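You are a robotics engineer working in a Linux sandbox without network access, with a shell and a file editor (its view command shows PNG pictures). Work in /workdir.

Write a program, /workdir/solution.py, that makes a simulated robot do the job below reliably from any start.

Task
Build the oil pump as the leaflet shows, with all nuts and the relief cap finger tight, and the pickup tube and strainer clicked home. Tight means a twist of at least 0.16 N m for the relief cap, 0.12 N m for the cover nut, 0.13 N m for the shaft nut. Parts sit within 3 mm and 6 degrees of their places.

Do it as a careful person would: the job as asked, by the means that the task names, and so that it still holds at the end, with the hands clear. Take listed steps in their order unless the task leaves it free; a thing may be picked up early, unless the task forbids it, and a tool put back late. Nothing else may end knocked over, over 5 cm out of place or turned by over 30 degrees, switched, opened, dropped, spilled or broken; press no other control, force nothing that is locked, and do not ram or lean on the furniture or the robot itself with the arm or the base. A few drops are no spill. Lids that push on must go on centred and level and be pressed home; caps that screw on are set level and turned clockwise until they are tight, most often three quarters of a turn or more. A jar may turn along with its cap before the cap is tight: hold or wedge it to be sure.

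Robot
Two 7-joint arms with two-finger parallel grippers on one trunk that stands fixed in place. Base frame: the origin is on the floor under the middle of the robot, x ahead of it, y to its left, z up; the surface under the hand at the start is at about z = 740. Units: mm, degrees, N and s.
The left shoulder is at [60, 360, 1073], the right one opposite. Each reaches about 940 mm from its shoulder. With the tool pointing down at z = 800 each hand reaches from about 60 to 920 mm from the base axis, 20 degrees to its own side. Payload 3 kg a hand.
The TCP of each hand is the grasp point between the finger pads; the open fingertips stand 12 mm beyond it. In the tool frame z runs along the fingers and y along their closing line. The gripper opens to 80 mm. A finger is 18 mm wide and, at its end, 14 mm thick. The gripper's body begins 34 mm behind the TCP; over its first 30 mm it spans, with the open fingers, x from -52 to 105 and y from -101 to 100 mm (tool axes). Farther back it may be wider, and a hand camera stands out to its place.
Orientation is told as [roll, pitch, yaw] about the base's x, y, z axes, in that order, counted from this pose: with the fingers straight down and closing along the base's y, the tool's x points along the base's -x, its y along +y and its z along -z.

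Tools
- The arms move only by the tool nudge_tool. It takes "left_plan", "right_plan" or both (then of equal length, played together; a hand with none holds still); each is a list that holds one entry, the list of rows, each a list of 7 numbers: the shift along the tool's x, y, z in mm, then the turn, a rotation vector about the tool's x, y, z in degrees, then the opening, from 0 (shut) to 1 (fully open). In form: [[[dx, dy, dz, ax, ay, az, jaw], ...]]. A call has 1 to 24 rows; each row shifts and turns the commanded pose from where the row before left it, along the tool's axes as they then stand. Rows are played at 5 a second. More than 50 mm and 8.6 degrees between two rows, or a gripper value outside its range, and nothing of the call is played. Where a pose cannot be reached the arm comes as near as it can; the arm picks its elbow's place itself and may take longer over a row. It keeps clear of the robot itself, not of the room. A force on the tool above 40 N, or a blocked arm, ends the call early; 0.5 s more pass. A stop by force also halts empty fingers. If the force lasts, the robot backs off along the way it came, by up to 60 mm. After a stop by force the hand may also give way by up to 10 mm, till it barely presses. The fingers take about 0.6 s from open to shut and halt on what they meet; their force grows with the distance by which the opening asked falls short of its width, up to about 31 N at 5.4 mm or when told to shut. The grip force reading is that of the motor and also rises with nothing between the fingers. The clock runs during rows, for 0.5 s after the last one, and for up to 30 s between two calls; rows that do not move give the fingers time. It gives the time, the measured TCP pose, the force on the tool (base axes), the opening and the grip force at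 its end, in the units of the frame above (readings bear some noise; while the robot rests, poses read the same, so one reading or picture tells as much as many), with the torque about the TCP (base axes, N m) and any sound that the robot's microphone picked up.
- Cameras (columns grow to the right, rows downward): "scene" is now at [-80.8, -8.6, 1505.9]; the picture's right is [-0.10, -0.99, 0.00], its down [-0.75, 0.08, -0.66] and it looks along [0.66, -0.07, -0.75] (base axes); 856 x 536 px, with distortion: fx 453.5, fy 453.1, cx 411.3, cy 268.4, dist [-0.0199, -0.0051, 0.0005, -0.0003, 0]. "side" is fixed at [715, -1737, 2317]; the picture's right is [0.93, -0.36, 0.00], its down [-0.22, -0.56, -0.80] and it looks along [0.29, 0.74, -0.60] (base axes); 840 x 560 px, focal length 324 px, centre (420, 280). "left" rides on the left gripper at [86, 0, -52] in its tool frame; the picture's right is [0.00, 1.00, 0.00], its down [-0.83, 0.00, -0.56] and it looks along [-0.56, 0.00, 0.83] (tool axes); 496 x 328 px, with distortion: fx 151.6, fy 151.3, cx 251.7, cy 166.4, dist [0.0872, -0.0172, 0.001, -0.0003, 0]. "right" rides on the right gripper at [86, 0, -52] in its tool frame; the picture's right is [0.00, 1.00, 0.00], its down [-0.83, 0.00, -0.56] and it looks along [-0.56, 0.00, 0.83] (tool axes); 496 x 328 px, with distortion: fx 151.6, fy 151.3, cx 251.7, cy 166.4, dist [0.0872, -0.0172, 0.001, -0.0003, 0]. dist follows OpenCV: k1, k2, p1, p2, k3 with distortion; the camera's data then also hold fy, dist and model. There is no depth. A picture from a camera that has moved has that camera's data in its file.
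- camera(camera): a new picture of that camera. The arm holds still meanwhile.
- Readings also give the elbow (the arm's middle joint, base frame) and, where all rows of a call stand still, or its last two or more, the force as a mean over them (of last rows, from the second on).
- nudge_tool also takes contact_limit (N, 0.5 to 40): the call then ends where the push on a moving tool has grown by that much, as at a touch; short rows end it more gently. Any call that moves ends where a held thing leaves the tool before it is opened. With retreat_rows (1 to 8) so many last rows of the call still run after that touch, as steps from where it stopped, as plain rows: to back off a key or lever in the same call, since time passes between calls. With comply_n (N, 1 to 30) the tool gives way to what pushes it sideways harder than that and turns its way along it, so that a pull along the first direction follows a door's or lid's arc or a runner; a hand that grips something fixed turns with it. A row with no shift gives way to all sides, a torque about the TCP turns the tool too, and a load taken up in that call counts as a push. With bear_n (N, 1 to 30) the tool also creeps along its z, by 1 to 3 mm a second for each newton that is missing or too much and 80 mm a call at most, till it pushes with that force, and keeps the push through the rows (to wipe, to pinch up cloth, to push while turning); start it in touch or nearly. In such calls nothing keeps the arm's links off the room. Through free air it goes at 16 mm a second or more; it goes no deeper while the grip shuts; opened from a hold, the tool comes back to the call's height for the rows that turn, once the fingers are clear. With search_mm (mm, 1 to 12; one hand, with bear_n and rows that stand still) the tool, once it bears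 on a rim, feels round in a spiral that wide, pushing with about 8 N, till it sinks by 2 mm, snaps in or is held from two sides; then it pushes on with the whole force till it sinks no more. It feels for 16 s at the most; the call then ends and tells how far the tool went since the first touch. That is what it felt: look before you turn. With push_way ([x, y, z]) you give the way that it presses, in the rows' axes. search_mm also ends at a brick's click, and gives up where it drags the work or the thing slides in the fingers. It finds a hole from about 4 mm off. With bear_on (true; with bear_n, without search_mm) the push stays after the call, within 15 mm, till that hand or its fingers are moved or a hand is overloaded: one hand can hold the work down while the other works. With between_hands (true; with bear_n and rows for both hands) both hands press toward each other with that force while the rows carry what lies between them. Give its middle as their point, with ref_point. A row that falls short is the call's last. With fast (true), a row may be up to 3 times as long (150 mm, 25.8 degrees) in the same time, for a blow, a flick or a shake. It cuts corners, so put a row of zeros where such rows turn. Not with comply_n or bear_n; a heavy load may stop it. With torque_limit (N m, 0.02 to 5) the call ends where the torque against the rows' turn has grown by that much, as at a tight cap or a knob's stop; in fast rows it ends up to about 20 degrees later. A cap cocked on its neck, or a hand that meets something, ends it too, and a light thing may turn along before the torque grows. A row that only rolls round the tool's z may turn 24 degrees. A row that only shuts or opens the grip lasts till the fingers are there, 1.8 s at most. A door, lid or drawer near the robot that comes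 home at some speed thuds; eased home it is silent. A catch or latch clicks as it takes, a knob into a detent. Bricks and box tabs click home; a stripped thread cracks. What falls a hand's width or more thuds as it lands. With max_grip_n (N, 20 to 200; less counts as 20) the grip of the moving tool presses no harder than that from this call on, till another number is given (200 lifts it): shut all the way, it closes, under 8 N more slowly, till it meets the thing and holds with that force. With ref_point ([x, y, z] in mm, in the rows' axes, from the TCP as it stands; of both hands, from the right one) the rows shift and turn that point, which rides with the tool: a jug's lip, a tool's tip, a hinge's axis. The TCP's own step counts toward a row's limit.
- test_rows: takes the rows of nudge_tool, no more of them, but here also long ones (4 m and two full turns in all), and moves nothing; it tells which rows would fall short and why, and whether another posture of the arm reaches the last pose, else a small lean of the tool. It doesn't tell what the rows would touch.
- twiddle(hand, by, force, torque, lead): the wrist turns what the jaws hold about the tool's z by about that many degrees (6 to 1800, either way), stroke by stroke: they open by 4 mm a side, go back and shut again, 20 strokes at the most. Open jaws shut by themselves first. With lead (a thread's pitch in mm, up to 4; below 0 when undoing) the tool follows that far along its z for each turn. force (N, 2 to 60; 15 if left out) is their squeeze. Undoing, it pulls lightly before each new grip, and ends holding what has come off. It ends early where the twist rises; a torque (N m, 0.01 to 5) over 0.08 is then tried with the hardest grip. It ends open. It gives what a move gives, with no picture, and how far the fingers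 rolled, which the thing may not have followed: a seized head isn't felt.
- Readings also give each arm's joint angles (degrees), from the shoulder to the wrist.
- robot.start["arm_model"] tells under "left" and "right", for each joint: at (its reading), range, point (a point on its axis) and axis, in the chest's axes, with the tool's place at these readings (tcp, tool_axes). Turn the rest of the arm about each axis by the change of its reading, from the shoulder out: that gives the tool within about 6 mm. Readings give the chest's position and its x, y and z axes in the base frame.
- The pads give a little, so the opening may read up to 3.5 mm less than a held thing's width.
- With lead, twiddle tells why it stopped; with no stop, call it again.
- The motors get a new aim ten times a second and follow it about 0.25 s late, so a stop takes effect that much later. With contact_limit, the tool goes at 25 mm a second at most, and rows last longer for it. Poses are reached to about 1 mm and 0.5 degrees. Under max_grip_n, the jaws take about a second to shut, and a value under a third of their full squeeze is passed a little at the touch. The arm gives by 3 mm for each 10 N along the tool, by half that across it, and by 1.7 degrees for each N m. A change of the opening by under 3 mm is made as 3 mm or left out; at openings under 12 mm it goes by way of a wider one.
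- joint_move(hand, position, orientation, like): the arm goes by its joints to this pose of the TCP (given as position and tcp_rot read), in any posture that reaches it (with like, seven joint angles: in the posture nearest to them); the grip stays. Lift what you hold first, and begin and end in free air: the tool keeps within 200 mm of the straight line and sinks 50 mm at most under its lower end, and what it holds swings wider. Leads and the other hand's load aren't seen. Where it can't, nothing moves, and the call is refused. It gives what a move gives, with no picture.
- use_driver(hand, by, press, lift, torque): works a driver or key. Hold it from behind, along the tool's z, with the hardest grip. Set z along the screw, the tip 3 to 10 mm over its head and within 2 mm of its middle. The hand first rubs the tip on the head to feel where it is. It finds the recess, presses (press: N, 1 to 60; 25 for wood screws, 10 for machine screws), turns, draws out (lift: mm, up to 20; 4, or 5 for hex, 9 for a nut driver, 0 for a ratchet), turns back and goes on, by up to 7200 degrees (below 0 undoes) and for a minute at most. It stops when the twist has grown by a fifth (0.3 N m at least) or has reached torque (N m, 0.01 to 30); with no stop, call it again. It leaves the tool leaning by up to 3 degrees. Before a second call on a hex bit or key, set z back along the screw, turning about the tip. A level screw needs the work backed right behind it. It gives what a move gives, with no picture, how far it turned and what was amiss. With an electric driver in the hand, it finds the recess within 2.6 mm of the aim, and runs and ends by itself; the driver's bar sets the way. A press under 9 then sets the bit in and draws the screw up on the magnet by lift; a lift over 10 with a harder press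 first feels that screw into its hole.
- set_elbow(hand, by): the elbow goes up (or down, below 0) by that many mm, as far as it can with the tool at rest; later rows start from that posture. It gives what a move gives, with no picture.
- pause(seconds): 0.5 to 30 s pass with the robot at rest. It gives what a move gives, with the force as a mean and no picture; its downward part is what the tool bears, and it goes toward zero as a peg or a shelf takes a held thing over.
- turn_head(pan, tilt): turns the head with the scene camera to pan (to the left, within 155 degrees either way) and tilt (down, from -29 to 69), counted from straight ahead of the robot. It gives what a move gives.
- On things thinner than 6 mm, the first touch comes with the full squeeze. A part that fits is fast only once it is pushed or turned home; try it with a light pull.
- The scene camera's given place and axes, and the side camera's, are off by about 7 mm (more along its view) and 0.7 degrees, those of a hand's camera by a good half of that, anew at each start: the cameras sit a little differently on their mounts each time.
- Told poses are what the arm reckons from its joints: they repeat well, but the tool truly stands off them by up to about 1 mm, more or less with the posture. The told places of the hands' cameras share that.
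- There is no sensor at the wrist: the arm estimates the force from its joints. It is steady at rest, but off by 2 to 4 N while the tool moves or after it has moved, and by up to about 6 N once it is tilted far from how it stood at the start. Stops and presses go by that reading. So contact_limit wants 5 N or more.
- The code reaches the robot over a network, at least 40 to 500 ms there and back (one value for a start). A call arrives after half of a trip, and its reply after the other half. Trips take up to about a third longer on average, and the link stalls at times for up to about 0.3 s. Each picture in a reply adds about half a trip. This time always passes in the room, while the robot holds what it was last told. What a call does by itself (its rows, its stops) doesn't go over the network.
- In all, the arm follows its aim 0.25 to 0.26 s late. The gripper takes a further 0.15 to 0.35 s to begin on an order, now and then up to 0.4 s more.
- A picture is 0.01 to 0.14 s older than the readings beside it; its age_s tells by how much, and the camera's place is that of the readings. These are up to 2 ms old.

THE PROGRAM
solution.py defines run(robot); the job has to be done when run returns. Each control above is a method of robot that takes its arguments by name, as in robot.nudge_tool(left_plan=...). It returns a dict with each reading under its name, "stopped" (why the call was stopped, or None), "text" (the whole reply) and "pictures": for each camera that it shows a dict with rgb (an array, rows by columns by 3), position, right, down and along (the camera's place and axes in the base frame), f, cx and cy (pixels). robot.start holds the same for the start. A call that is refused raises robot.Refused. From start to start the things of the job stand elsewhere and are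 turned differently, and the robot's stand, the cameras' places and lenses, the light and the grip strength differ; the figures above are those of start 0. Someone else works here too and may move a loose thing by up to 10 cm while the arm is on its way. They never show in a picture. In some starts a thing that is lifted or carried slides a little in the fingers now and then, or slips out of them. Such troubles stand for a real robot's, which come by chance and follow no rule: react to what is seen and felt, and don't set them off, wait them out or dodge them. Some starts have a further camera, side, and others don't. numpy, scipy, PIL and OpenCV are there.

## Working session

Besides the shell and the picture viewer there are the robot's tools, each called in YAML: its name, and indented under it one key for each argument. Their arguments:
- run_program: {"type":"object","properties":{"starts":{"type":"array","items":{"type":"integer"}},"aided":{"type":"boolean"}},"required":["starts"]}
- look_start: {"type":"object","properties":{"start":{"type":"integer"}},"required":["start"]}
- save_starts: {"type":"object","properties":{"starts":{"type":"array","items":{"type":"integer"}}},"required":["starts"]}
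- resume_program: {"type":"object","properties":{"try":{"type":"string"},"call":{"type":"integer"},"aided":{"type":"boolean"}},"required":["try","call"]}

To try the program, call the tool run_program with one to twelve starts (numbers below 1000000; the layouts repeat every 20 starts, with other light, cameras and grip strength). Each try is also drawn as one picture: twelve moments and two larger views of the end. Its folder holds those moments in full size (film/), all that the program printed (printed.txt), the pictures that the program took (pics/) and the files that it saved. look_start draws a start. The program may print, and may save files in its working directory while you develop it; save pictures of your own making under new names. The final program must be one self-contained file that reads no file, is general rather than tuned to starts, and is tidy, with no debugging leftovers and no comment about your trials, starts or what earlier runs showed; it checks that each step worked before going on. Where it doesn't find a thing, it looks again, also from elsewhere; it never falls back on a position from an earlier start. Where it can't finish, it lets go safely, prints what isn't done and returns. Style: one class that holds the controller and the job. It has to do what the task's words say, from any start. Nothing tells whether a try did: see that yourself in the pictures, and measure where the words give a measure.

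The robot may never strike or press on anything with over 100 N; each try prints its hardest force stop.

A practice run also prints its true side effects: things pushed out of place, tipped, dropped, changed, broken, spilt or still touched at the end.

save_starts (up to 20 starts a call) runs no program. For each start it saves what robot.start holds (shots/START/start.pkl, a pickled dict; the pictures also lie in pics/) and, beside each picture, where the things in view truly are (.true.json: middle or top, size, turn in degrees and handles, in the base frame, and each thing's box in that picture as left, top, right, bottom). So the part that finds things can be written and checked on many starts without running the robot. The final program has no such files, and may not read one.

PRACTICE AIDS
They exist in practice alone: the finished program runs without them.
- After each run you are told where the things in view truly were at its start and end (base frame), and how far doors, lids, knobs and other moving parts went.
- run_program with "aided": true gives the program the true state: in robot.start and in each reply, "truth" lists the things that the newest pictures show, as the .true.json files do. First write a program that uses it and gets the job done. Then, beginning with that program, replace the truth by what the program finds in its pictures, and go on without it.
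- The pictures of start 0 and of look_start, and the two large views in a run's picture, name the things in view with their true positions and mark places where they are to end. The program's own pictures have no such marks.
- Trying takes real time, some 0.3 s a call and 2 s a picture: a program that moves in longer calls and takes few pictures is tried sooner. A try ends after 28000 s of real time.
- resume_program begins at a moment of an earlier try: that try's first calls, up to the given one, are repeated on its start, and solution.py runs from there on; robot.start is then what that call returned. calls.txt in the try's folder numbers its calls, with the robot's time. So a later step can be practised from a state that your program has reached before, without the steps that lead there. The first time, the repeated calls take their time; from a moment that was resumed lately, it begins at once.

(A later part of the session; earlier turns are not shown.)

```bash
cd /workdir; cat src/70_control.py src/75_find.py
```

```text
# --------------------------------------------------------------------------- the controller and the job

class Mishap(Exception):
    """A step did not work out; it can be tried again."""


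class PumpBuilder:
    """Drives the robot and builds the pump."""

    def __init__(self, robot):
        self.robot, self.state = robot, robot.start
        self.aim = {hand: self.pose(hand) for hand in HANDS}
        self.opening = dict.fromkeys(HANDS, 80.0)
        self.mount = {hand: np.zeros(6) for hand in HANDS}
        self.held = dict.fromkeys(HANDS)
        self.parked, self.rest_angles, self.sounds = set(), {}, ""
        self.body = self.bench = self.lost_at = self.begun = None
        self.walls, self.loose, self.fitted = [], [], []

    # ----------------------------------------------------------------------- moving

    def call(self, control, **arguments):
        """Runs a control that gives readings and returns why it was stopped, if it was."""
        self.state = getattr(self.robot, control)(**arguments)
        self.sounds += str(self.state.get("heard", ""))
        return self.state["stopped"] or ("out of reach" if "out of reach" in self.state["text"] else None)

    def reading(self, hand, name):
        return np.array(self.state[f"{hand}_{name}"], float)

    def pose(self, hand):
        place, (roll, pitch, yaw) = self.reading(hand, "position"), self.reading(hand, "tcp_rot")
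        wrist = bearing(place - shoulder(hand)) + SIDE[hand] * self.reading(hand, "joint angles")[6]
        return np.array([*place, wrist + wrap(yaw - wrist), pitch, roll])

    def play(self, hand, legs, step=45.0, turn=8.0, **options):
        """Takes a hand along legs, each a pose and an opening, and returns why it was stopped, if it was.

        Rows count from the commanded pose, so that is kept as the hand's aim.
        """
        self.parked.discard(hand)
        stops = [(self.aim[hand], None)]
        for goal, opening in legs:
            stops += [(pose, opening) for pose in steps_along([stops[-1][0], goal], step, turn)[1:] or [goal]]
        for first in range(0, len(stops) - 1, 24):
            batch = stops[first:first + 25]
            rows = [row_between(a, b, opening) for (a, _), (b, opening) in zip(batch, batch[1:])]
            stopped = self.call("nudge_tool", **{f"{hand}_plan": [rows]}, **options)
            self.aim[hand], self.opening[hand] = self.pose(hand) if stopped else batch[-1][0], batch[-1][1]
            if self.held[hand] and self.reading(hand, "grip_width") < self.held[hand].kind.width / 2:
                self.lost_at, self.held[hand] = self.pose(hand)[:3], None
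                raise Mishap("it slipped out of the fingers")
            if stopped:
                return stopped
        return None

    def move(self, hand, *poses, opening=None, **options):
        opening = self.opening[hand] if opening is None else opening
        corners = steps_along([self.aim[hand], *poses], 1e4, 1e4)
        return self.play(hand, [(pose, opening) for pose in corners[1:] or corners], **options)

    def shift(self, hand, vector, **options):
        return self.move(hand, shifted(self.aim[hand], vector), **options)

    def lower(self, hand, z):
        """Lowers a hand gently to a height, or till it touches something."""
        return self.move(hand, lifted(self.aim[hand], z), step=2, contact_limit=7)

    def trim(self, hand, share):
        """Takes a share of the gap between a free hand and its aim for a drift of the commanded pose."""
        self.aim[hand] = shifted(self.aim[hand], share * (self.pose(hand) - self.aim[hand])[:3])

    def set_jaws(self, hand, opening):
        self.move(hand, opening=opening)

    def pump_pieces(self):
        return [placed(self.body, piece) for piece in BODY_PIECES + [p for seat in self.fitted for p in seat.pieces]]

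    def obstacles(self, hand, but=None):
        """The solids that a hand has to keep clear of, among them the other hand at rest."""
        resting = hull(block((200, -440 * SIDE[hand], 985), (400, -680 * SIDE[hand], 1400)))
        return ([resting] + self.walls + [solid(piece) for piece in (self.pump_pieces() if self.body is not None else [])]
                + [solid(piece, 1.5) for part in self.loose if part is not but for piece in pieces_of(part)])

    def outline(self, hand, opening=None):
        """Points on a gripper and on what it holds, in the tool's frame."""
        if self.held[hand]:
            return np.vstack([gripper_points(self.held[hand].kind.width), skin(pieces_of(self.held[hand]), 6)])
        return gripper_points(max(self.opening[hand], opening or 0))

    def route(self, hand, goal, opening=None):
        """The poses of a short, clear way: up as far as need be, round the shoulder, and down."""
        start, points, solids = self.aim[hand], self.outline(hand, opening), self.obstacles(hand)
        heights = np.arange(min(start[2], goal[2]), 1040, 20)
        if apart(start, goal) > 130 and self.loose:
            solids.append(solid(block((0, -1000, TABLE), (1200, 1000, max(map(top_of, self.loose))))))
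        for least, pull, z in itertools.product((10, 2), (0, 70, 160), heights):
            ends = [lifted(end, max(z, end[2])) for end in (start, goal)]
            way = [ends[0], *swing(hand, *ends, pull), ends[1]]
            path = steps_along(way, 20, 10)
            if (all(strain(hand, pose) < np.inf for pose in path if np.abs(pose - start).max() > 10)
                    and all(gaps(points, pose, solids).min() >= least for pose in [path[-1], *path])):
                return [*way, goal]
        return None

    def travel(self, hand, goal, opening=None):
        """Takes a hand to a pose through free air, once the other hand is at rest."""
        self.park(HANDS[hand == "left"])
        self.follow(hand, self.route(hand, goal, opening), opening)

    def follow(self, hand, way, opening=None):
        stopped = self.move(hand, *way, opening=opening) if way else "no clear way"
        if stopped:
            raise Mishap(f"the {hand} arm did not arrive: {stopped}")
        self.trim(hand, 1.0 if np.linalg.norm((self.pose(hand) - self.aim[hand])[:3]) > 3 else 0.25)
        if abs(self.reading(hand, "joint angles")[2]) > 30 and abs(way[-1][4]) < 10:
            self.call("set_elbow", hand=hand, by=100)

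    def park(self, hand):
        """Takes a hand to its side, out of the other's way, and its arm back to its usual posture."""
        if hand in self.parked:
            return
        rest = pose_at((340, 560 * SIDE[hand], 1000), 0)
        self.follow(hand, self.route(hand, rest))
        angles = self.rest_angles.setdefault(hand, self.reading(hand, "joint angles"))
        if np.abs(self.reading(hand, "joint angles") - angles).max() > 20:
            self.call("joint_move", hand=hand, position=rest[:3].tolist(), orientation=[0, 0, 0], like=angles.tolist())
            self.aim[hand] = rest
        self.parked.add(hand)

    # ----------------------------------------------------------------------- looking

    def look(self, hand):
        pose, load = self.pose(hand), self.held[hand]
        view = make_view(self.robot.camera(camera=hand)["pictures"][hand], axes_of(pose))
        view.tcp, view.hand = pose[:3], hand
        remount(view, self.mount[hand])
        hide_gripper(view, self.reading(hand, "grip_width"), pieces_of(load) if load else ())
        return add_colour_maps(view)

    def look_at(self, hand, place, height, yaw, back=0.0, opening=None):
        """A picture from as near as there is room to this height over a place, this yaw and this far back."""
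        self.park(HANDS[hand == "left"])
        points, solids, poses = self.outline(hand, opening), self.obstacles(hand), []
        for turn, further, higher in sorted(itertools.product(range(-270, 271, 15), range(0, 200, 15), range(0, 130, 15)),
                                            key=lambda change: 0.25 * abs(change[0]) + change[1] + 0.9 * change[2]):
            camera = place + (height + higher) * UP - (back + further) * heading(yaw + turn)
            poses.append(pose_at(camera - tool_axes(yaw + turn) @ CAMERA, yaw + turn))
        clear = (pose for pose in poses if strain(hand, pose) < 1.3 and gaps(points, pose, solids).min() > 11)
        for way in filter(None, (self.route(hand, pose, opening) for pose in itertools.islice(clear, 12))):
            self.follow(hand, way, opening)
            return self.look(hand)
        return None

    def scan(self, places):
        """Pictures of the bench from above these places, each taken by the hand of that side."""
        hands = [HANDS[int(y < -100)] for _, y in places]
        views = [self.look_at(hand, np.array([x, y, TABLE]), 240, -90 * SIDE[hand] * (x > 700))
                 for hand, (x, y) in sorted(zip(hands, places), key=lambda stop: stop[0] in self.parked)]
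        return [view for view in views if view]

    def scan_rows(self, rows):
        columns = enumerate((420, 210, 0, -200, -410, -620))
        return self.scan([(x, y) for column, y in columns for x in rows[::(-1) ** column]])

    def map_room(self, views):
        self.bench, (leaflet, *boxes) = map_bench(views)
        self.walls = [solid(leaflet, 3)] + [solid(box, 15) for box in boxes]

    def calibrate_cameras(self, views):
        """Finds the body and, from its gasket, how each hand's camera sits on its mount."""
        guesses, tried = [find_gasket(view, (600, -100), (330, 450)) for view in views], []
        for _ in range(4):
            for hand in HANDS:
                self.park(hand)
            scene = add_colour_maps(make_view(self.robot.camera(camera="scene")["pictures"]["scene"]))
            guesses.append(find_gasket(scene, (600, -100), (330, 450)))
            self.body = max(guesses, key=lambda guess: guess[1] - sum(apart(guess[0], at) < 30 for at in tried))[0]
            centre, shares = at_height(self.body, FACE), []
            tried.append(centre)
            for hand in sorted(HANDS, key=lambda hand: apart(shoulder(hand), centre)):
                yaw = bearing(centre - shoulder(hand))
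                close = [self.look_at(hand, centre, height, yaw + turn, back)
                         for turn, height, back in ((0, 200, 0), (0, 130, 90), (80, 130, 30), (-80, 130, 30))]
                close = [view for view in close if view]
                if not close:
                    break
                start = max((find_gasket(view, centre, (140, 140)) for view in close), key=lambda guess: guess[1])[0]
                self.mount[hand], found, share = calibrate(close, self.body if shares else start)
                if share < 0.6:
                    break
                self.body = self.body if shares else found
                shares.append(share)
            if len(shares) == len(HANDS):
                return
        raise Mishap("the pump's body was not found")

    def survey(self):
        """Finds the body, the bench's free room and the parts."""
        views = self.scan_rows((300, 450))
        self.map_room(views)
        self.calibrate_cameras(views[1::3])
        for view in views:
            remount(view, self.mount[view.hand])
        views += self.scan_rows((605, 760))
        self.map_room(views)
        self.update_map(views)
        for part in [part for part in self.loose if part.score < 0.42 and part.name != "rack"]:
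            self.lose(part)
            self.search()

    def update_map(self, views):
        """Adds to the map those parts that it lacks and that the views show."""
        wanted = ["rack"] + [seat.name for seat in SEATS[len(self.fitted):]]
        for part in self.loose:
            wanted.remove(part.name)
        self.loose = find_parts(views, wanted, self.loose, self.pump_pieces(), self.bench)

    def forget(self, part):
        self.loose = [other for other in self.loose if other is not part]

    def lose(self, part):
        self.forget(part)
        self.lost_at = middle_of(part)

    def search(self):
        """Looks for what the map lacks, round the place where a part was lost or, failing that, all over the bench."""
        count, near, self.lost_at = len(self.loose), self.lost_at, None
        if near is not None:
            self.update_map(self.scan([near[:2] + way for way in ((-150, 80), (-150, -80), (0, -80), (0, 80))]))
        if len(self.loose) == count:
            views = self.scan_rows((330, 480, 630, 780))
            self.loose = [part for part in self.loose if match_part(views_of(views, part.foot, 4), part, 6).score > 0.25]
            self.update_map(views)

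    def inspect(self, hand, part, yaw):
        """A part as it shows from close above; it takes the place of the roughly known one on the map."""
        sort, top = part.kind, at_height(middle_of(part), top_of(part))
        view = self.look_at(hand, top, 70 + 0.7 * sort.radius, yaw, 10 + 0.4 * sort.radius, sort.opening)
        found = refine(view, part) if view else part
        if found.score < 0.3 or apart(middle_of(found), top) > 7:
            self.lose(part)
            raise Mishap("it is no longer where it was seen")
        self.forget(part)
        self.loose.append(found)
        return found

    def locate_body(self, hand, yaw):
        """Measures where the body stands now, by its gasket or by the cover on it."""
        names = [seat.name for seat in self.fitted]
        for height, turn, reach in ((130, 0, 0), (130, 60, 0), (200, -60, 130), (200, 0, 130)):
            view = self.look_at(hand, at_height(self.body, FACE), height + 70 * ("tube" in names), yaw + turn, 45)
            if view is None:
                continue
            if "cover" in names:
                found, share = covered_pose(view, self.body, reach, self.fitted[names.index("cover") + 1:])
            else:
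                found, share = gasket_pose(view, self.body, reach)
            if share > 0.5:
                self.body = found
                return
        raise Mishap("the pump's body was not found")
```

```bash
cd /workdir; cat src/80_job.py; cat dev/hook.py dev/full.py dev/lg.sh
```

```text
    # ----------------------------------------------------------------------- taking and setting down

    def seat_goal(self, seat):
        """Where a part is held when it is home, or when it is let go to sink home by itself."""
        part = make_part(seat.name, placed(self.body, [*seat.place, 0]), self.body[2], 0, seat.foot + seat.drop)
        return goal_for(part, seat.period, seat.sweeps, 1 if seat.thread else 58.5 if seat.name == "tube" else 27)

    def free_spots(self, part, near):
        """Places on the bench with room all round for a part, those first that are near and easy to reach."""
        cells = survey_grid(TABLE)[::15, ::15][ndimage.binary_erosion(self.bench, iterations=45)[::15, ::15]]
        things = [self.pump_pieces()] + [pieces_of(other) for other in self.loose if other is not part]
        cells = [cell for cell in cells if not any(covers(thing, cell, part.kind.radius + 45) for thing in things)]
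        costs = [apart(cell, near) / 300 + sum(min(strain(hand, pose_at(cell + 30 * UP, 0)), 2) for hand in HANDS)
                 + sum(covers(thing, cell, part.kind.radius + 80) for thing in things) / 2 for cell in cells]
        spots_found = []
        for index in np.argsort(costs):
            if all(apart(cells[index], other) > 70 for other in spots_found):
                spots_found.append(cells[index])
        return spots_found[:8]

    def stopovers(self, part, near):
        """Goals on the bench for a part: first those that leave it standing, then those that right it part of the way."""
        tilts = [77.1] if part.name == "tube" else [0] + [tilt for tilt in part.kind.lies if tilt < part.tilt]
        for tilt, spot in itertools.product(tilts, self.free_spots(part, near)):
            if tilt == 0 and part.name != "cover":
                yield goal_for(make_part(part.name, spot))
            else:
                yield from (goal_for(make_part(part.name, spot, yaw, tilt), 360) for yaw in (180, 135, 225, 90, 270, 0))

    def next_move(self, part, seat, hands=HANDS):
        """The plan that takes a part to its seat or, to spare a leaning grip, to a better place on the bench."""
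        solids, home = {hand: self.obstacles(hand, part) for hand in HANDS}, self.seat_goal(seat)
        plan = plan_move(hands, part, home, solids)
        if plan is None or plan.lean > 2:
            for goal in self.stopovers(part, middle_of(part)):
                relay = plan_move(hands, part, goal, solids)
                if relay is None or (plan and relay.lean >= plan.lean):
                    continue
                onward = plan_move(HANDS, goal, home, solids)
                if (onward and onward.lean <= 2) or (goal.tilt and part.name != "tube"):
                    return Record(**vars(relay), direct=False)
        return plan and Record(**vars(plan), direct=True)

    def choose(self, seat):
        """The loose part for a seat that is easiest to bring there, and the plan for it."""
        if self.lost_at is not None or not any(part.name == seat.name for part in self.loose):
            self.search()
        parts = [part for part in self.loose if part.name == seat.name]
        plans = [(part, plan) for part in parts for plan in [self.next_move(part, seat)] if plan]
        if not plans:
            for part in parts:
                self.lose(part)
            raise Mishap("there is no way to take it" if parts else "it was not found")
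        return min(plans, key=lambda choice: (not choice[1].direct, choice[1].cost))

    def fetch(self, seat):
        """Takes up the part for a seat, by way of the bench if need be, and returns the plan for putting it in."""
        for _ in range(4):
            part, plan = self.choose(seat)
            if plan.direct and seat.name in BULKY:
                self.locate_body(plan.hand, plan.put[3])
            for sure in (False, True):
                part = self.inspect(plan.hand, part, plan.pick[3])
                plan = self.next_move(part, seat, [plan.hand])
                if plan is None or self.hover(plan, part) or sure:
                    break
            if plan:
                self.grasp(plan, part)
                if plan.direct:
                    return plan
                self.set_down(plan.hand, plan.goal, plan.put[3])
        raise Mishap("there is no way to take it")

    def hover(self, plan, part):
        """Takes the open hand over a part and tells whether the part is still there."""
        self.travel(plan.hand, shifted(plan.pick, (top_of(part) + 29 - plan.pick[2]) * UP), part.kind.opening)
        found = match_part([self.look(plan.hand)], part, 12)
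        return found.score > 0.3 and apart(found.foot, part.foot) < 3

    def grasp(self, plan, part):
        hand, pick = plan.hand, plan.pick
        if self.move(hand, pick, step=5, contact_limit=8) and self.pose(hand)[2] > pick[2] + 2:
            self.lose(part)
            raise Mishap("the fingers met something on their way down")
        self.set_jaws(hand, 0)
        if abs(self.reading(hand, "grip_width") - part.kind.width) > 2.5:
            self.set_jaws(hand, part.kind.opening)
            self.lose(part)
            raise Mishap("the fingers did not close on it")
        self.forget(part)
        self.held[hand] = in_hand(part, pose_at(self.pose(hand)[:3], *pick[3:]))

    def release(self, hand, part):
        self.held[hand] = None
        if self.opening[hand] == 0:
            self.set_jaws(hand, KINDS[part.name].release)

    def set_down(self, hand, goal, yaw):
        """Stands or lays the part in a hand on the bench."""
        put = put_near(self.held[hand], goal, yaw)
        self.travel(hand, shifted(put, 14 * UP))
        self.lower(hand, put[2] - 4)
        axes = axes_of(put) @ self.held[hand].axes
        self.loose.append(make_part(goal.name, middle_of(goal), bearing(axes[:, 0] + axes[:, 2]), goal.tilt))
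        self.release(hand, goal)

    def recover(self, hand):
        """Frees a hand after a mishap; what it holds goes back on the bench."""
        if not self.held[hand] and self.opening[hand] == 0 and self.reading(hand, "grip_width") > 5:
            self.set_jaws(hand, min(self.reading(hand, "grip_width") + 11, 80))
        if self.pose(hand)[2] < 900:
            self.shift(hand, 30 * UP, step=8)
        if self.held[hand]:
            self.begun, solids = None, self.obstacles(hand)
            for goal in self.stopovers(self.held[hand], self.pose(hand)):
                put = best_put(hand, self.held[hand], goal, solids, {})[1]
                if put is not None:
                    self.set_down(hand, goal, put[3])
                    break

    # ----------------------------------------------------------------------- fitting

    def feel_for_hole(self, hand):
        """Lets the part in a hand feel round for its hole; tells whether it sank or is held from two sides."""
        start = self.pose(hand)
        self.play(hand, [(self.aim[hand], 0)] * 3, bear_n=10, search_mm=3.5, push_way=(-axes_of(start)[2]).tolist())
        self.aim[hand] = self.pose(hand)
        return self.pose(hand)[2] < start[2] - 1.5 or apart(self.pose(hand), start) < 1.2

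    def wind_down(self, hand, put, sweep):
        """Turns a gear to and fro under a light push till it sinks into mesh, or over the flats of its shaft."""
        touch, pivot = self.aim[hand], self.aim[hand][:3] + axes_of(self.aim[hand]) @ self.held[hand].foot
        steps = np.linspace(0, sweep, sweep // 25 + 1)
        for turn in steps[1:] if put[3] - touch[3] < sweep / 2 else steps[-2::-1]:
            self.move(hand, shifted(swivel(touch, pivot, put[3] - turn), -3.5 * UP), turn=4)
            if self.pose(hand)[2] < touch[2] - 2.2:
                return
        self.move(hand, lifted(self.aim[hand], self.pose(hand)[2] + 2))

    def insert(self, hand, seat, put, sweep):
        """Lowers the part in a hand into its place, as far as it goes without force."""
        end, in_hole = put[2] + seat.thread, False
        self.move(hand, shifted(put, (seat.entry + 4 - seat.foot - seat.drop) * UP), step=4, contact_limit=7)
        for attempt in range(6):
            self.lower(hand, end - 2.5 * (not seat.drop))
            left = self.pose(hand)[2] - end
            if left < 1.5 or (in_hole and left < 7):
                return
            if seat.keyed and attempt % 3 < 2 and left < seat.keyed - seat.foot + 6:
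                self.wind_down(hand, put, sweep)
            else:
                in_hole = self.feel_for_hole(hand)
        raise Mishap("it did not go in")

    def feel_top(self, hand, seat):
        """Sets the fingertips on a part that the hand has let go, and returns how far above its seat it stands."""
        sort, start = KINDS[seat.name], self.aim[hand]
        place = placed(self.body, [*seat.place, seat.foot + sort.crown + 12.3])
        opening, solids = (sort.width - 8) * (sort.width > 20), self.obstacles(hand)
        points = gripper_points(opening)
        poses = [pose_at(place, start[3] + turn, pitch) for pitch in (0, start[4]) for turn in (0, 30, -30, 60, -60)]
        touch = min(poses, key=lambda pose: strain(hand, pose) + crowding(points, pose, solids)
                    + np.abs(pose - start)[3] / 20 + abs(pose[4]) / 4)
        touch[2] += 9 * np.sin(np.radians(abs(touch[4])))
        above = shifted(touch, 12 * UP)
        self.play(hand, [(lifted(start, above[2]), self.opening[hand]), (above, self.opening[hand])])
        self.set_jaws(hand, opening)
        self.lower(hand, touch[2] - 5)
        return self.pose(hand)[2] - touch[2]

    def press_home(self, hand, most):
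        """Pushes down, by no more than most, till something clicks or the push is a firm one, and eases off."""
        start = self.pose(hand)[2]
        for _ in range(int(most / 2) + 6):
            if ("snap" in self.sounds or self.pose(hand)[2] < start - most or self.shift(hand, -2 * UP)
                    or self.reading(hand, "contact_force")[2] > 31):
                break
        self.move(hand, lifted(self.aim[hand], self.pose(hand)[2]))

    def push_home(self, hand, seat):
        """Lets go of a part in its place and makes sure that it is home."""
        if seat.clicks:
            self.press_home(hand, 7)
        self.release(hand, seat)
        if seat.drop > KINDS[seat.name].height:
            return
        proud = self.feel_top(hand, seat)
        if proud > 1.5 or (seat.clicks and "snap" not in self.sounds):
            before = self.pose(hand)[2]
            self.press_home(hand, proud + 3)
            proud -= before - self.pose(hand)[2]
        self.begun.proud = proud
        if abs(proud) > 3 or (seat.clicks and "snap" not in self.sounds):
            raise Mishap(f"it stands {proud:.0f} mm off its seat")

    def take_again(self, seat):
        """Grips the part anew that was left in its place before it was home."""
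        plan, sort = self.begun, KINDS[seat.name]
        self.locate_body(plan.hand, plan.put[3])
        plan.put = put_near(plan.held, self.seat_goal(seat), plan.put[3])
        grip = shifted(plan.put, max(plan.proud, 0) * UP)
        self.travel(plan.hand, lifted(grip, max(grip[2], seat.foot + sort.height) + 30), sort.release)
        self.move(plan.hand, grip, step=4, contact_limit=7)
        self.set_jaws(plan.hand, 0)
        if self.reading(plan.hand, "grip_width") < sort.width - 3:
            self.begun, self.lost_at = None, grip[:3] if self.lost_at is None else self.lost_at
            raise Mishap("it is not in its place")
        self.lost_at = None

    def fit(self, seat):
        """Brings a part to its seat, or goes on with one that was left there, and makes sure that it is home."""
        fresh = self.begun is None
        if fresh:
            plan = self.fetch(seat)
            if seat.name not in BULKY:
                self.locate_body(plan.hand, plan.put[3])
            plan.held, plan.proud, self.sounds = self.held[plan.hand], 0.0, ""
            plan.put = put_near(plan.held, self.seat_goal(seat), plan.put[3])
            self.travel(plan.hand, shifted(plan.put, (seat.top + 12 - seat.foot - seat.drop) * UP))
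            self.begun = plan
        else:
            plan = self.begun
            self.take_again(seat)
        if fresh or not seat.thread:
            self.held[plan.hand] = plan.held
            self.insert(plan.hand, seat, plan.put, plan.sweep)
        if seat.thread:
            self.screw(plan.hand, seat, plan.put, plan.sweep, fresh)
        else:
            self.push_home(plan.hand, seat)
        self.begun = None

    # ----------------------------------------------------------------------- screwing

    def run_down(self, hand, seat, put, sweep, next_yaw):
        """Starts a nut on its thread and spins it to a little short of its seat, with its flats set for the next yaw.

        The strokes give way to the side force, so that the hand finds the thread's axis, which is returned.
        """
        def turned_on(pose, angle):
            return shifted(yawed(pose, -angle), -PITCH * angle / 360 * UP)

        total, jaw = (seat.thread / PITCH - 0.15) * 360, KINDS[seat.name].release
        total -= (total - put[3] + next_yaw) % 60
        axis = self.pose(hand)[:3] + axes_of(put) @ self.held[hand].foot
        pressed = pose_at(self.aim[hand][:3] - 3 * UP, put[3])
        self.move(hand, pressed, turned_on(pressed, sweep), turn=12)
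        self.held[hand] = None
        for done in np.arange(sweep, total - 1, sweep):
            axis = axis + 0.07 * np.clip(self.reading(hand, "contact_force"), -10, 10)
            start = pose_at(at_height(axis, put[2] + seat.thread - PITCH * done / 360 + 1), put[3])
            end = turned_on(start, min(sweep, total - done))
            if self.play(hand, [(self.aim[hand], jaw), (start, jaw), (start, 0), (end, 0)], 1, 24, torque_limit=0.4):
                break
            self.trim(hand, 0.3 * UP)
            if self.reading(hand, "grip_width") < KINDS[seat.name].width - 3:
                raise Mishap("it has come off its thread")
        return axis

    def tighten(self, hand, seat, start, sweep, strokes):
        """Turns a nut in short steps from a start pose on, till it is tight.

        It is tight once it has twice held its twist with some to spare, or its corners force the fingers apart.
        The twist is the fall of the wrist's moment as the fingers open.
        """
        sort, narrowest, firm = KINDS[seat.name], np.inf, 0
        for _ in range(strokes):
            self.move(hand, start, opening=sort.release, **({} if start[4] else {"step": 1, "turn": 24}))
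            self.trim(hand, 0.7 * UP)
            slack = self.reading(hand, "moment")[2]
            for turn in range(12, sweep + 1, 12):
                shut = [(self.aim[hand], 0)] * (self.opening[hand] > 0)
                self.play(hand, shut + [(yawed(start, -turn), 0)])
                wider = self.reading(hand, "grip_width") - sort.width
                if wider < -3:
                    raise Mishap("it has come off its thread")
                narrowest = min(narrowest, wider)
                forced = narrowest < 0.8 and narrowest + 0.45 < wider < sort.width / 6
                if firm or forced or self.reading(hand, "moment")[2] - slack > seat.twist:
                    self.call("pause", seconds=0.5)
                    loaded = self.reading(hand, "moment")[2]
                    self.set_jaws(hand, sort.release)
                    slack = self.reading(hand, "moment")[2]
                    firm = firm + 1 if loaded - slack > 1.4 * seat.twist else 0
                    if firm == 2 or (forced and loaded - slack > 0.7 * seat.twist):
                        return
            if self.opening[hand] == 0:
                self.set_jaws(hand, sort.release)
        raise Mishap("it did not get tight")

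    def screw(self, hand, seat, put, sweep, fresh):
        """Screws a nut tight; a fresh one is still at the top of its thread."""
        way = self.plan_bracing() if seat.name == "shaft nut" else None
        axis = self.run_down(hand, seat, put, sweep, way.start[3] if way else put[3]) if fresh else put[:3]
        self.release(hand, seat)
        if way is None:
            self.tighten(hand, seat, pose_at(at_height(axis, put[2] + 0.3), put[3]), sweep, 3 * 360 // sweep)
            return
        inward = axes_of(way.brace)[:, 2]
        self.travel(way.holder, shifted(way.brace, -40 * inward), 0)
        self.move(way.holder, shifted(way.brace, -8 * inward), step=5, contact_limit=10)
        self.move(way.holder, shifted(way.brace, 6 * inward), step=2, contact_limit=6)
        self.play(way.holder, [(self.aim[way.holder], 0)] * 3, bear_n=20, bear_on=True)
        try:
            self.follow(way.turner, self.route(way.turner, shifted(way.start, 25 * UP), 33), 33)
            self.tighten(way.turner, seat, way.start, 60, 18)
        finally:
            self.set_jaws(way.turner, 33)
            self.park(way.turner)
            self.follow(way.holder, [shifted(self.aim[way.holder], -45 * inward)])

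    def plan_bracing(self):
        shaft = placed(self.body, [*LONG_SHAFT, 0])
        way = min((bracing(holder, shaft, -yaw * SIDE[holder], self.obstacles(holder))
                   for holder in HANDS for yaw in range(60, 121, 10)), key=lambda way: way.cost)
        if way.cost == np.inf:
            raise Mishap("there is no room to hold the drive gear")
        return way

    # ----------------------------------------------------------------------- the job

    def attempt(self, step, name):
        """Tries a step several times; tells whether it worked."""
        for _ in range(9):
            try:
                step()
                return True
            except (Mishap, self.robot.Refused) as trouble:
                print(f"{name}: {trouble}")
            for hand in set(HANDS) - self.parked:
                try:
                    self.recover(hand)
                except (Mishap, self.robot.Refused) as trouble:
                    print(f"{name}: {trouble}")
        return False

    def build(self):
        if self.attempt(self.survey, "survey"):
            for seat in SEATS:
                if not self.attempt(functools.partial(self.fit, seat), seat.name):
                    break
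                self.fitted.append(seat)
        for hand in sorted(HANDS, key=lambda hand: hand in self.parked):
            self.attempt(functools.partial(self.park, hand), f"{hand} arm")
        left = [seat.name for seat in SEATS[len(self.fitted):]]
        print("Not fitted: " + ", ".join(left) if left else "The pump is built.")


def run(robot):
    PumpBuilder(robot).build()

import pickle, time, traceback
KNOWN={h+k for h in HANDS for k in('_position','_tcp_rot','_contact_force','_moment','_grip_width','_grasp_force','_joint angles','_elbow','_mean force')}|{h+" joints allow a turn about the tool's z of" for h in HANDS}|{'clock','chest position','chest axes','head pan, tilt','stopped','stops so far'}
class Spy:
    """wraps the robot: logs calls, saves pictures"""
    def __init__(s,robot): s.r=robot; s.start=robot.start; s.n=0; s.last=robot.start; s.tag='x'; s.truth=None; s.Refused=robot.Refused; s.log=open('log.txt','w'); s.job=None
    def __getattr__(s,name):
        def f(**kw):
            o=getattr(s.r,name)(**kw); s.n+=1
            if 'left_position' in o:
                s.last=o; hs=[h for h in HANDS if h+'_plan' in kw or kw.get('hand')==h] or HANDS
                for h in hs:
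                    ex={k:v for k,v in kw.items() if not k.endswith('_plan') and k!='hand'}
                    extra=[l[:200] for l in o["text"].split("\n") if l.split(':')[0] not in KNOWN]
                    st=(o['stopped'] or '').replace("the force on the tool changed by as much as was asked","touch").split("; the commanded")[0]
                    print(f"#{s.n} t{o['clock']} {name[:5]}{len(kw.get(h+'_plan',[[]])[0])} {h[0]} {o[h+'_position']} {o[h+'_tcp_rot']} F{o[h+'_contact_force']} M{o[h+'_moment'][2]} w{o[h+'_grip_width']} g{o[h+'_grasp_force']:.0f} j{[int(a) for a in o[h+'_joint angles']]}",ex or '',st,extra or '',file=s.log,flush=True)
            elif name=='camera':
                h=kw['camera']; d=dict(o['pictures'][h]); d['read']={k:v for k,v in s.last.items() if k not in('pictures','arm_model','text','truth')}; d['truth']=s.truth=o.get('truth'); d['hand']=h
                j=s.job; d['mount']=j.mount.get(h); d['body']=j.body; d['held']=slim(j.held.get(h)); d['loose']=[slim(p) for p in j.loose]; d['nfit']=len(j.fitted)
                pickle.dump(d,open(f'{s.n:04d}_{s.tag}.pkl','wb')); print(f'#{s.n} camera {h} {s.tag}',file=s.log,flush=True)
            else: print(f'#{s.n} {name}',o['text'][:300].replace('\n',' | '),file=s.log,flush=True)
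            return o
        return f
def slim(p): return p and {k:v for k,v in vars(p).items() if k!='kind'}

NM={'long-shaft gear':'long gear','short-shaft gear':'short gear','relief plunger':'plunger','relief spring':'spring','flanged bush':'bush','pump cover':'cover','pickup tube':'tube','pickup strainer':'strainer'}
I=lambda a:np.rint(a).astype(int).tolist()
feels=[]
def instrument(j,spy):
    def say(*a): print('>',*a,file=spy.log,flush=True)
    def wrapm(name,pre=None,post=None):
        f=getattr(j,name)
        def g(*a,**k):
            if pre: pre(*a,**k)
            r=f(*a,**k)
            if post: post(r,*a,**k)
            return r
        setattr(j,name,g)
    def tag(t): spy.tag=t.replace(' ','-')
    def near(name,p):
        T=[t for t in spy.truth or [] if NM.get(t['name'],t['name'])==name]
        return min(T,key=lambda t:np.linalg.norm(np.subtract(t['centre'],p))) if T else None
    def tdiff(p):
        m=middle_of(p); t=near(p.name,m)
        return f"true-est {np.round(np.subtract(t['centre'],m),1).tolist()} yaw {t['yaw']}/{p.yaw:.0f} tilt {t['tilt']}" if t else ''
    def heldtrue(hand):
        h=j.held[hand]
        if h and spy.truth:
            P=j.pose(hand); A=axes_of(P); m=P[:3]+A@middle_of(h); t=near(h.name,m)
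            if t:
                d=np.subtract(t['centre'],m); say('held',h.name,(A.T@d).round(1).tolist(),'tilt',t['tilt'])
                if np.abs(d).max()>2 or t['tilt']>2: print(f"  #{spy.n} SLID {h.name} tool {(A.T@d).round(1).tolist()} tilt {t['tilt']}")
    def bodytrue():
        t=near('oil pump body',[600,0,770])
        return (np.r_[np.array(t['centre'][:2])-23.4*heading(t['yaw'])[:2],t['yaw']]-j.body).round(1).tolist() if t else ''
    wrapm('survey',lambda:tag('survey'),lambda r:print(f"survey t{j.state['clock']:.0f} n{len(j.loose)}",[(p.name,p.tilt,round(p.score,2)) for p in j.loose if p.score<.45 or (p.tilt and p.name!='tube')]))
    wrapm('fit',lambda s:say('FIT',s.name,len(j.fitted)),lambda r,s:say('DONE',s.name))
    wrapm('search',lambda:(tag('search'),print(f'  #{spy.n} search',j.lost_at is not None and I(j.lost_at))),lambda r:print('   found',[(p.name,I(middle_of(p)),p.tilt,round(p.score,2)) for p in j.loose[-1:]]))
    wrapm('inspect',lambda h,p,y:tag('nadir_'+p.name),lambda r,h,p,y:say('inspect',p.name,round(r.score,2),(middle_of(r)-middle_of(p)).round(1).tolist(),tdiff(r)))
    wrapm('hover',lambda pl,p:(tag('hover_'+p.name),say('plan',pl.hand,'direct' if pl.direct else 'RELAY',round(pl.cost,1),I(pl.pick),I(pl.put),pl.sweep)),lambda r,pl,p:r or print(f'  #{spy.n} hover doubt',p.name))
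    wrapm('locate_body',lambda h,y:tag('body'),lambda r,h,y:(say('body',j.body.round(1).tolist(),bodytrue()),heldtrue(h)))
    wrapm('feel_top',None,lambda r,h,s:(say('proud',round(r,1)),abs(r)>1.2 and print(f'  #{spy.n} proud {s.name} {r:.1f}')))
    wrapm('feel_for_hole',lambda h:say('feel'),lambda r,h:feels.append(j.held[h].name.split()[-1]+'' if r else j.held[h].name+f'!{spy.n}'))
    wrapm('wind_down',lambda *a:say('wind'))
    wrapm('take_again',lambda s:print(f'  #{spy.n} take again',s.name))
    wrapm('set_down',lambda h,g,y:print(f'  #{spy.n} set down',g.name,g.tilt))
    wrapm('recover',lambda h:print(f'  #{spy.n} recover',h))
    wrapm('tighten',lambda *a:say('tighten'),lambda *a:say('tight'))
    def inhand(h,seat,*a):
        if seat.name in BULKY: tag('held_'+seat.name); j.look(h); heldtrue(h)
    wrapm('insert',inhand)
def run(robot):
    spy=Spy(robot); j=PumpBuilder(spy); spy.job=j; t0=time.process_time(); instrument(j,spy)
    try: j.build()
    except Exception: traceback.print_exc(file=__import__('sys').stdout)
    print('feels',' '.join(feels))
    print(f"end t{j.state['clock']:.0f} cpu{time.process_time()-t0:.0f} calls{spy.n}")
#!/bin/bash
# lg.sh run from to [width]
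awk -v a=$2 -v b=$3 '/^#/{n=substr($1,2)+0} n>=a&&n<=b' /workdir/runs/$1/log.txt | sed -E "s/ j\[[^]]*\]//; s/nudge/n/; s/contact_limit/cl/; s/, /,/g; s/stopped in row ([0-9]+) \((left|right) hand\)/row\1/" | cut -c1-${4:-170}
```

```bash
cd /workdir; dev/lg.sh 027_start100 425 475 175; cat runs/027_start100/printed.txt
```

```text
#425 t926.9 n11 r [458.7,-259.2,777.6] [0.4,0.2,120.0] F[0.5,0.0,1.4] M0.29 w38.2 g0   
#426 camera right nadir_cover-nut
> inspect cover nut 0.88 [0.8,0.0,0.0] true-est [1.2,1.0,-0.5] yaw 27.0/-4 tilt 0
> plan right direct 5.1 [499,-320,756,116,0,0] [565,22,807,142,0,0] 60
#427 t928.5 n2 r [499.7,-319.5,779.8] [0.2,-0.3,116.4] F[0.3,0.9,0.9] M0.08 w38.2 g0   
#428 camera right hover_cover-nut
#429 t930.5 n5 r [498.5,-319.9,756.2] [0.2,-0.2,116.4] F[0.8,-0.1,0.9] M0.3 w38.2 g0 {'cl': 8}  
#430 t931.8 n1 r [498.5,-319.9,756.2] [0.2,-0.2,116.4] F[1.0,-0.1,1.0] M0.27 w15.5 g28   
#431 t936.0 n13 r [588.6,4.2,857.6] [0.1,-0.1,142.0] F[1.4,0.1,0.3] M0.17 w15.5 g27   
#432 camera right body
> body [619.7,-19.7,357.3] [0.9,0.9,-360.3]
> held cover nut [0.2,-0.1,-0.1] tilt 0
#433 t937.4 n1 r [564.6,21.8,830.7] [0.2,-0.1,142.0] F[1.6,-1.0,0.1] M0.18 w15.5 g28   
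#434 t939.2 n2 r [565.2,22.3,822.8] [0.1,-0.1,142.0] F[0.4,-0.1,1.2] M0.06 w15.5 g28 {'cl': 7}  
#435 t941.1 n6 r [565.0,22.7,815.3] [0.1,-0.1,142.0] F[0.2,0.1,1.2] M0.11 w15.5 g28 {'cl': 7} row6: touch ["stopped in row 6 (right hand): the force on the tool changed by as 
#436 t943.0 n6 r [565.2,22.8,815.0] [0.1,0.0,82.5] F[-0.9,-1.5,7.3] M0.15 w15.5 g28   
#437 t947.1 n9 r [565.3,22.5,816.1] [0.1,-0.1,82.3] F[2.6,1.3,1.8] M0.01 w15.2 g28 {'torque_limit': 0.4}  
#438 t950.6 n8 r [565.2,22.4,816.1] [0.1,0.1,82.4] F[2.0,0.7,0.9] M0.21 w15.2 g28 {'torque_limit': 0.4}  
#439 t954.1 n8 r [565.1,22.2,815.6] [0.0,0.2,82.4] F[0.7,-0.6,0.8] M-0.12 w15.2 g28 {'torque_limit': 0.4}  
#440 t955.9 n8 r [565.0,21.2,813.9] [0.0,0.4,109.5] F[1.1,-0.5,0.5] M0.22 w26.2 g0 {'torque_limit': 0.4} row4: the torque grew by the amount asked ['stopped in row 4 (right ha
#441 t956.8 n1 r [564.8,22.0,814.3] [0.0,0.4,109.6] F[1.0,-0.2,1.1] M0.23 w26.2 g0   
> tighten
#442 t959.0 n8 r [564.8,23.3,806.9] [-0.1,0.0,142.4] F[1.9,1.0,1.9] M0.09 w26.2 g0   
#443 t960.7 n3 r [564.7,22.8,806.7] [0.0,0.0,130.5] F[2.9,-0.9,1.9] M-0.09 w20.6 g28   
#444 t961.8 n2 r [564.8,22.9,806.6] [0.0,0.0,118.4] F[2.6,0.7,2.1] M0.07 w20.6 g28   
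#445 t962.9 n2 r [565.0,23.0,806.6] [0.0,0.0,106.5] F[2.3,1.0,1.9] M0.13 w20.6 g28   
#446 t964.0 n2 r [565.1,23.0,806.5] [0.0,-0.1,94.4] F[1.2,0.7,1.1] M0.17 w20.6 g28   
#447 t965.1 n2 r [565.3,23.0,806.5] [0.0,-0.1,82.6] F[1.2,0.3,2.0] M0.08 w20.6 g28   
#448 t966.5 n1 r [565.2,23.1,806.8] [0.0,-0.1,82.3] F[1.0,-0.6,1.9] M0.12 w25.7 g0   
#449 t967.8 n3 r [565.3,23.3,807.2] [0.3,-0.1,142.8] F[1.3,-0.2,-0.2] M0.18 w25.7 g0   
#450 t969.5 n3 r [564.8,22.5,807.1] [0.1,0.0,130.2] F[-0.6,-4.1,0.8] M0.08 w20.6 g28   
#451 t970.6 n2 r [564.9,22.5,807.0] [0.2,0.0,118.3] F[-0.4,-2.2,1.3] M0.01 w20.6 g28   
#452 t971.7 n2 r [565.0,22.6,807.0] [0.1,0.1,106.4] F[1.1,0.1,0.9] M0.08 w20.6 g28   
#453 t972.8 n2 r [565.1,22.6,806.9] [0.1,0.0,94.1] F[1.3,0.0,1.4] M0.13 w20.6 g28   
#454 t973.8 n2 r [565.1,22.6,806.9] [0.1,0.0,82.4] F[2.1,0.3,2.8] M0.02 w20.6 g28   
#455 t975.4 n1 r [565.1,22.6,806.8] [0.1,0.0,82.4] F[1.5,0.5,2.9] M0.03 w25.7 g0   
#456 t976.7 n3 r [565.4,23.0,806.1] [-0.1,-0.3,142.7] F[0.3,0.6,0.6] M0.02 w25.7 g0   
#457 t978.4 n3 r [564.9,22.8,806.9] [0.0,-0.1,130.3] F[1.3,-1.2,0.7] M0.06 w20.6 g28   
#458 t980.2 n2 r [565.0,22.9,806.9] [0.0,-0.1,118.2] F[2.6,0.2,0.9] M0.05 w20.6 g28   
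#459 t981.3 n2 r [565.1,22.9,806.8] [0.0,-0.1,106.5] F[1.4,-0.4,1.2] M0.21 w20.6 g28   
#460 t982.5 pause0 l [340.1,558.8,1000.9] [0.0,0.1,0.1] F[0.8,0.9,1.0] M0.24 w26.2 g0 {'seconds': 0.5}  
#460 t982.5 pause0 r [565.1,22.9,806.8] [0.0,-0.1,106.5] F[1.4,-0.1,1.3] M0.19 w20.6 g28 {'seconds': 0.5}  
#461 t984.5 n1 r [565.3,23.1,807.2] [0.0,-0.1,106.5] F[1.2,-0.2,1.6] M0.28 w25.7 g0   
#462 t986.2 n3 r [565.2,23.1,807.2] [0.0,-0.2,94.4] F[2.4,0.5,1.9] M0.17 w20.6 g28   
#463 t987.3 n2 r [565.4,23.1,807.1] [0.0,-0.2,82.5] F[2.7,0.0,2.1] M0.13 w20.6 g28   
#464 t988.6 n1 r [565.3,23.0,807.1] [0.0,-0.2,82.5] F[2.2,-0.4,2.1] M0.16 w25.7 g0   
#465 t989.9 n3 r [565.0,23.5,807.4] [-0.1,0.2,142.8] F[0.8,-0.1,1.6] M0.04 w25.7 g0   
#466 t991.5 n3 r [564.6,22.7,807.0] [0.1,-0.1,130.2] F[-0.8,-3.5,2.6] M0.12 w20.6 g28   
#467 t992.6 n2 r [564.7,22.8,807.0] [0.1,-0.1,118.4] F[1.5,-1.0,1.1] M0.25 w20.6 g28   
#468 t993.8 pause0 l [340.1,558.8,1000.9] [0.0,0.1,0.1] F[0.7,1.0,1.0] M0.22 w26.2 g0 {'seconds': 0.5}  
#468 t993.8 pause0 r [564.7,22.8,807.0] [0.1,-0.2,118.5] F[1.2,-0.6,1.0] M0.26 w20.6 g28 {'seconds': 0.5}  
#469 t995.1 n1 r [564.7,22.7,807.0] [0.1,-0.2,118.5] F[0.6,-0.8,1.1] M0.27 w25.7 g0   
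#470 t996.8 n3 r [564.8,22.8,806.9] [0.0,-0.2,106.1] F[1.9,-0.3,0.8] M0.05 w20.6 g28   
#471 t997.9 n2 r [564.9,22.8,806.9] [0.0,-0.2,94.2] F[1.7,0.5,1.0] M-0.12 w20.6 g28   
#472 t998.9 n2 r [565.1,22.8,806.8] [0.1,-0.2,82.2] F[1.4,0.1,1.0] M0.24 w20.6 g28   
#473 t1000.4 n1 r [565.0,22.8,806.8] [0.1,-0.2,82.3] F[0.9,-0.5,0.9] M0.25 w25.7 g0   
#474 t1001.7 n3 r [564.9,23.2,806.7] [-0.1,0.2,142.9] F[2.4,-0.9,1.4] M0.21 w25.7 g0   
#475 t1004.3 n3 r [564.7,22.7,806.3] [0.1,0.0,130.3] F[1.8,-0.3,0.3] M0.09 w20.6 g28   
survey t129 n19 []
bush: it slipped out of the fingers
  #234 recover left
  #235 search [494, 15, 883]
   found [('bush', [496, 13, 752], 0, 0.85)]
cover nut: it did not get tight
  #583 recover right
  #584 take again cover nut
cover nut: it did not get tight
  #891 recover right
  #892 take again cover nut
drive gear: it slipped out of the fingers
  #919 recover right
  #920 search [684, -180, 850]
   found [('drive gear', [702, -211, 750], 0, 0.76)]
The pump is built.
feels plunger nut tube strainer
end t1963 cpu118 calls1062
```

```bash
cd /workdir; dev/lg.sh 027_start100 716 736 175; grep -h "torque grew" runs/02[4-7]*/log.txt | cut -c1-20,60-230 | sed -E "s/ j\[[^]]*\]//" | head -40
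```

```text
#716 camera right body
> body [619.4,-19.8,357.7] [0.2,0.6,-359.7]
> held cover nut [-1.5,-0.4,-0.3] tilt 0
#717 t1332.4 n5 r [674.7,-61.0,832.5] [-0.1,0.1,143.0] F[1.5,-1.7,0.8] M0.02 w15.5 g28   
#718 t1333.7 n3 r [674.8,-60.3,823.4] [0.0,0.0,143.0] F[1.6,-1.9,2.4] M0.14 w15.5 g28 {'cl': 7}  
#719 t1335.8 n6 r [676.0,-60.7,815.5] [-0.2,0.2,142.9] F[4.0,-1.4,2.3] M0.26 w15.5 g28 {'cl': 7} row6: touch ["stopped in row 6 (right hand): the force on the tool changed by 
#720 t1337.7 n6 r [675.5,-60.9,815.1] [0.2,0.1,82.6] F[1.0,-3.2,7.3] M0.06 w15.5 g28   
#721 t1342.4 n10 r [675.6,-60.0,816.5] [0.0,-0.2,82.8] F[5.7,2.1,1.0] M-0.01 w15.2 g28 {'torque_limit': 0.4}  
#722 t1346.3 n8 r [675.5,-60.2,816.3] [0.0,-0.2,82.3] F[3.3,2.5,1.7] M-0.06 w15.2 g28 {'torque_limit': 0.4}  
#723 t1350.1 n8 r [675.4,-60.3,815.4] [0.1,-0.2,82.4] F[-0.1,-1.0,1.0] M0.22 w15.2 g28 {'torque_limit': 0.4}  
#724 t1353.6 n8 r [675.4,-60.6,815.2] [0.1,-0.1,82.8] F[1.6,-1.3,0.4] M0.19 w15.2 g28 {'torque_limit': 0.4}  
#725 t1357.0 n8 r [675.6,-60.5,814.8] [0.2,-0.1,82.5] F[0.9,-0.5,1.1] M0.23 w15.2 g28 {'torque_limit': 0.4}  
#726 t1360.3 n8 r [675.7,-60.1,814.9] [0.2,-0.1,82.3] F[0.3,-1.2,2.8] M0.05 w15.2 g28 {'torque_limit': 0.4}  
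#727 t1363.8 n8 r [675.7,-60.1,814.3] [0.1,-0.1,82.3] F[2.1,0.5,1.6] M0.3 w15.2 g28 {'torque_limit': 0.4}  
#728 t1367.3 n8 r [675.7,-60.0,813.8] [0.2,-0.2,82.4] F[0.8,-1.9,0.9] M0.18 w15.2 g28 {'torque_limit': 0.4}  
#729 t1370.6 n8 r [675.4,-61.0,813.8] [0.2,-0.1,82.7] F[1.8,-1.0,0.8] M0.12 w15.2 g28 {'torque_limit': 0.4}  
#730 t1374.1 n8 r [675.4,-60.2,813.5] [0.2,-0.1,82.5] F[0.3,-0.4,1.3] M-0.08 w15.2 g28 {'torque_limit': 0.4}  
#731 t1377.4 n8 r [675.4,-60.3,812.1] [0.4,-0.3,82.6] F[1.7,3.1,0.6] M0.08 w15.5 g28 {'torque_limit': 0.4}  
#732 t1380.8 n8 r [675.5,-60.0,812.6] [0.4,-0.1,82.5] F[1.7,0.9,0.5] M0.21 w15.5 g28 {'torque_limit': 0.4}  
#733 t1384.3 n8 r [675.5,-60.1,812.6] [0.1,-0.1,82.5] F[1.0,-1.7,1.4] M0.15 w15.2 g28 {'torque_limit': 0.4}  
#734 t1387.8 n8 r [675.4,-60.5,812.4] [0.3,-0.2,82.3] F[0.2,-2.2,2.1] M0.13 w15.2 g28 {'torque_limit': 0.4}  
#735 t1391.7 n8 r [675.4,-60.8,812.5] [0.5,-0.2,82.6] F[-0.5,-0.8,-0.5] M0.08 w15.2 g28 {'torque_limit': 0.4}  
#736 t1395.4 n8 r [675.4,-60.5,811.6] [0.2,-0.1,82.4] F[-0.7,-0.7,0.5] M-0.09 w15.5 g28 {'torque_limit': 0.4}  
#348 t603.3 nudge23 2] F[-0.5, -1.2, -0.1] M-0.12 w42.6 {'torque_limit': 0.4} stopped in row 12 (left hand): the torque grew by the amount asked ['stopped in row 
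#1344 t2144.8 nudge848.8] F[2.0, -11.0, 0.1] M0.11 w15.2 {'torque_limit': 0.4} stopped in row 8 (left hand): the torque grew by the amount asked ['stopped in r
#440 t955.9 nudge8 r F[1.1, -0.5, 0.5] M0.22 w26.2 g0 {'torque_limit': 0.4} stopped in row 4 (right hand): the torque grew by the amount asked ['stopped in ro
#737 t1398.6 nudge8 .7] F[0.5, -0.1, 1.5] M0.11 w15.5 g28 {'torque_limit': 0.4} stopped in row 8 (right hand): the torque grew by the amount asked ['stopped in
```

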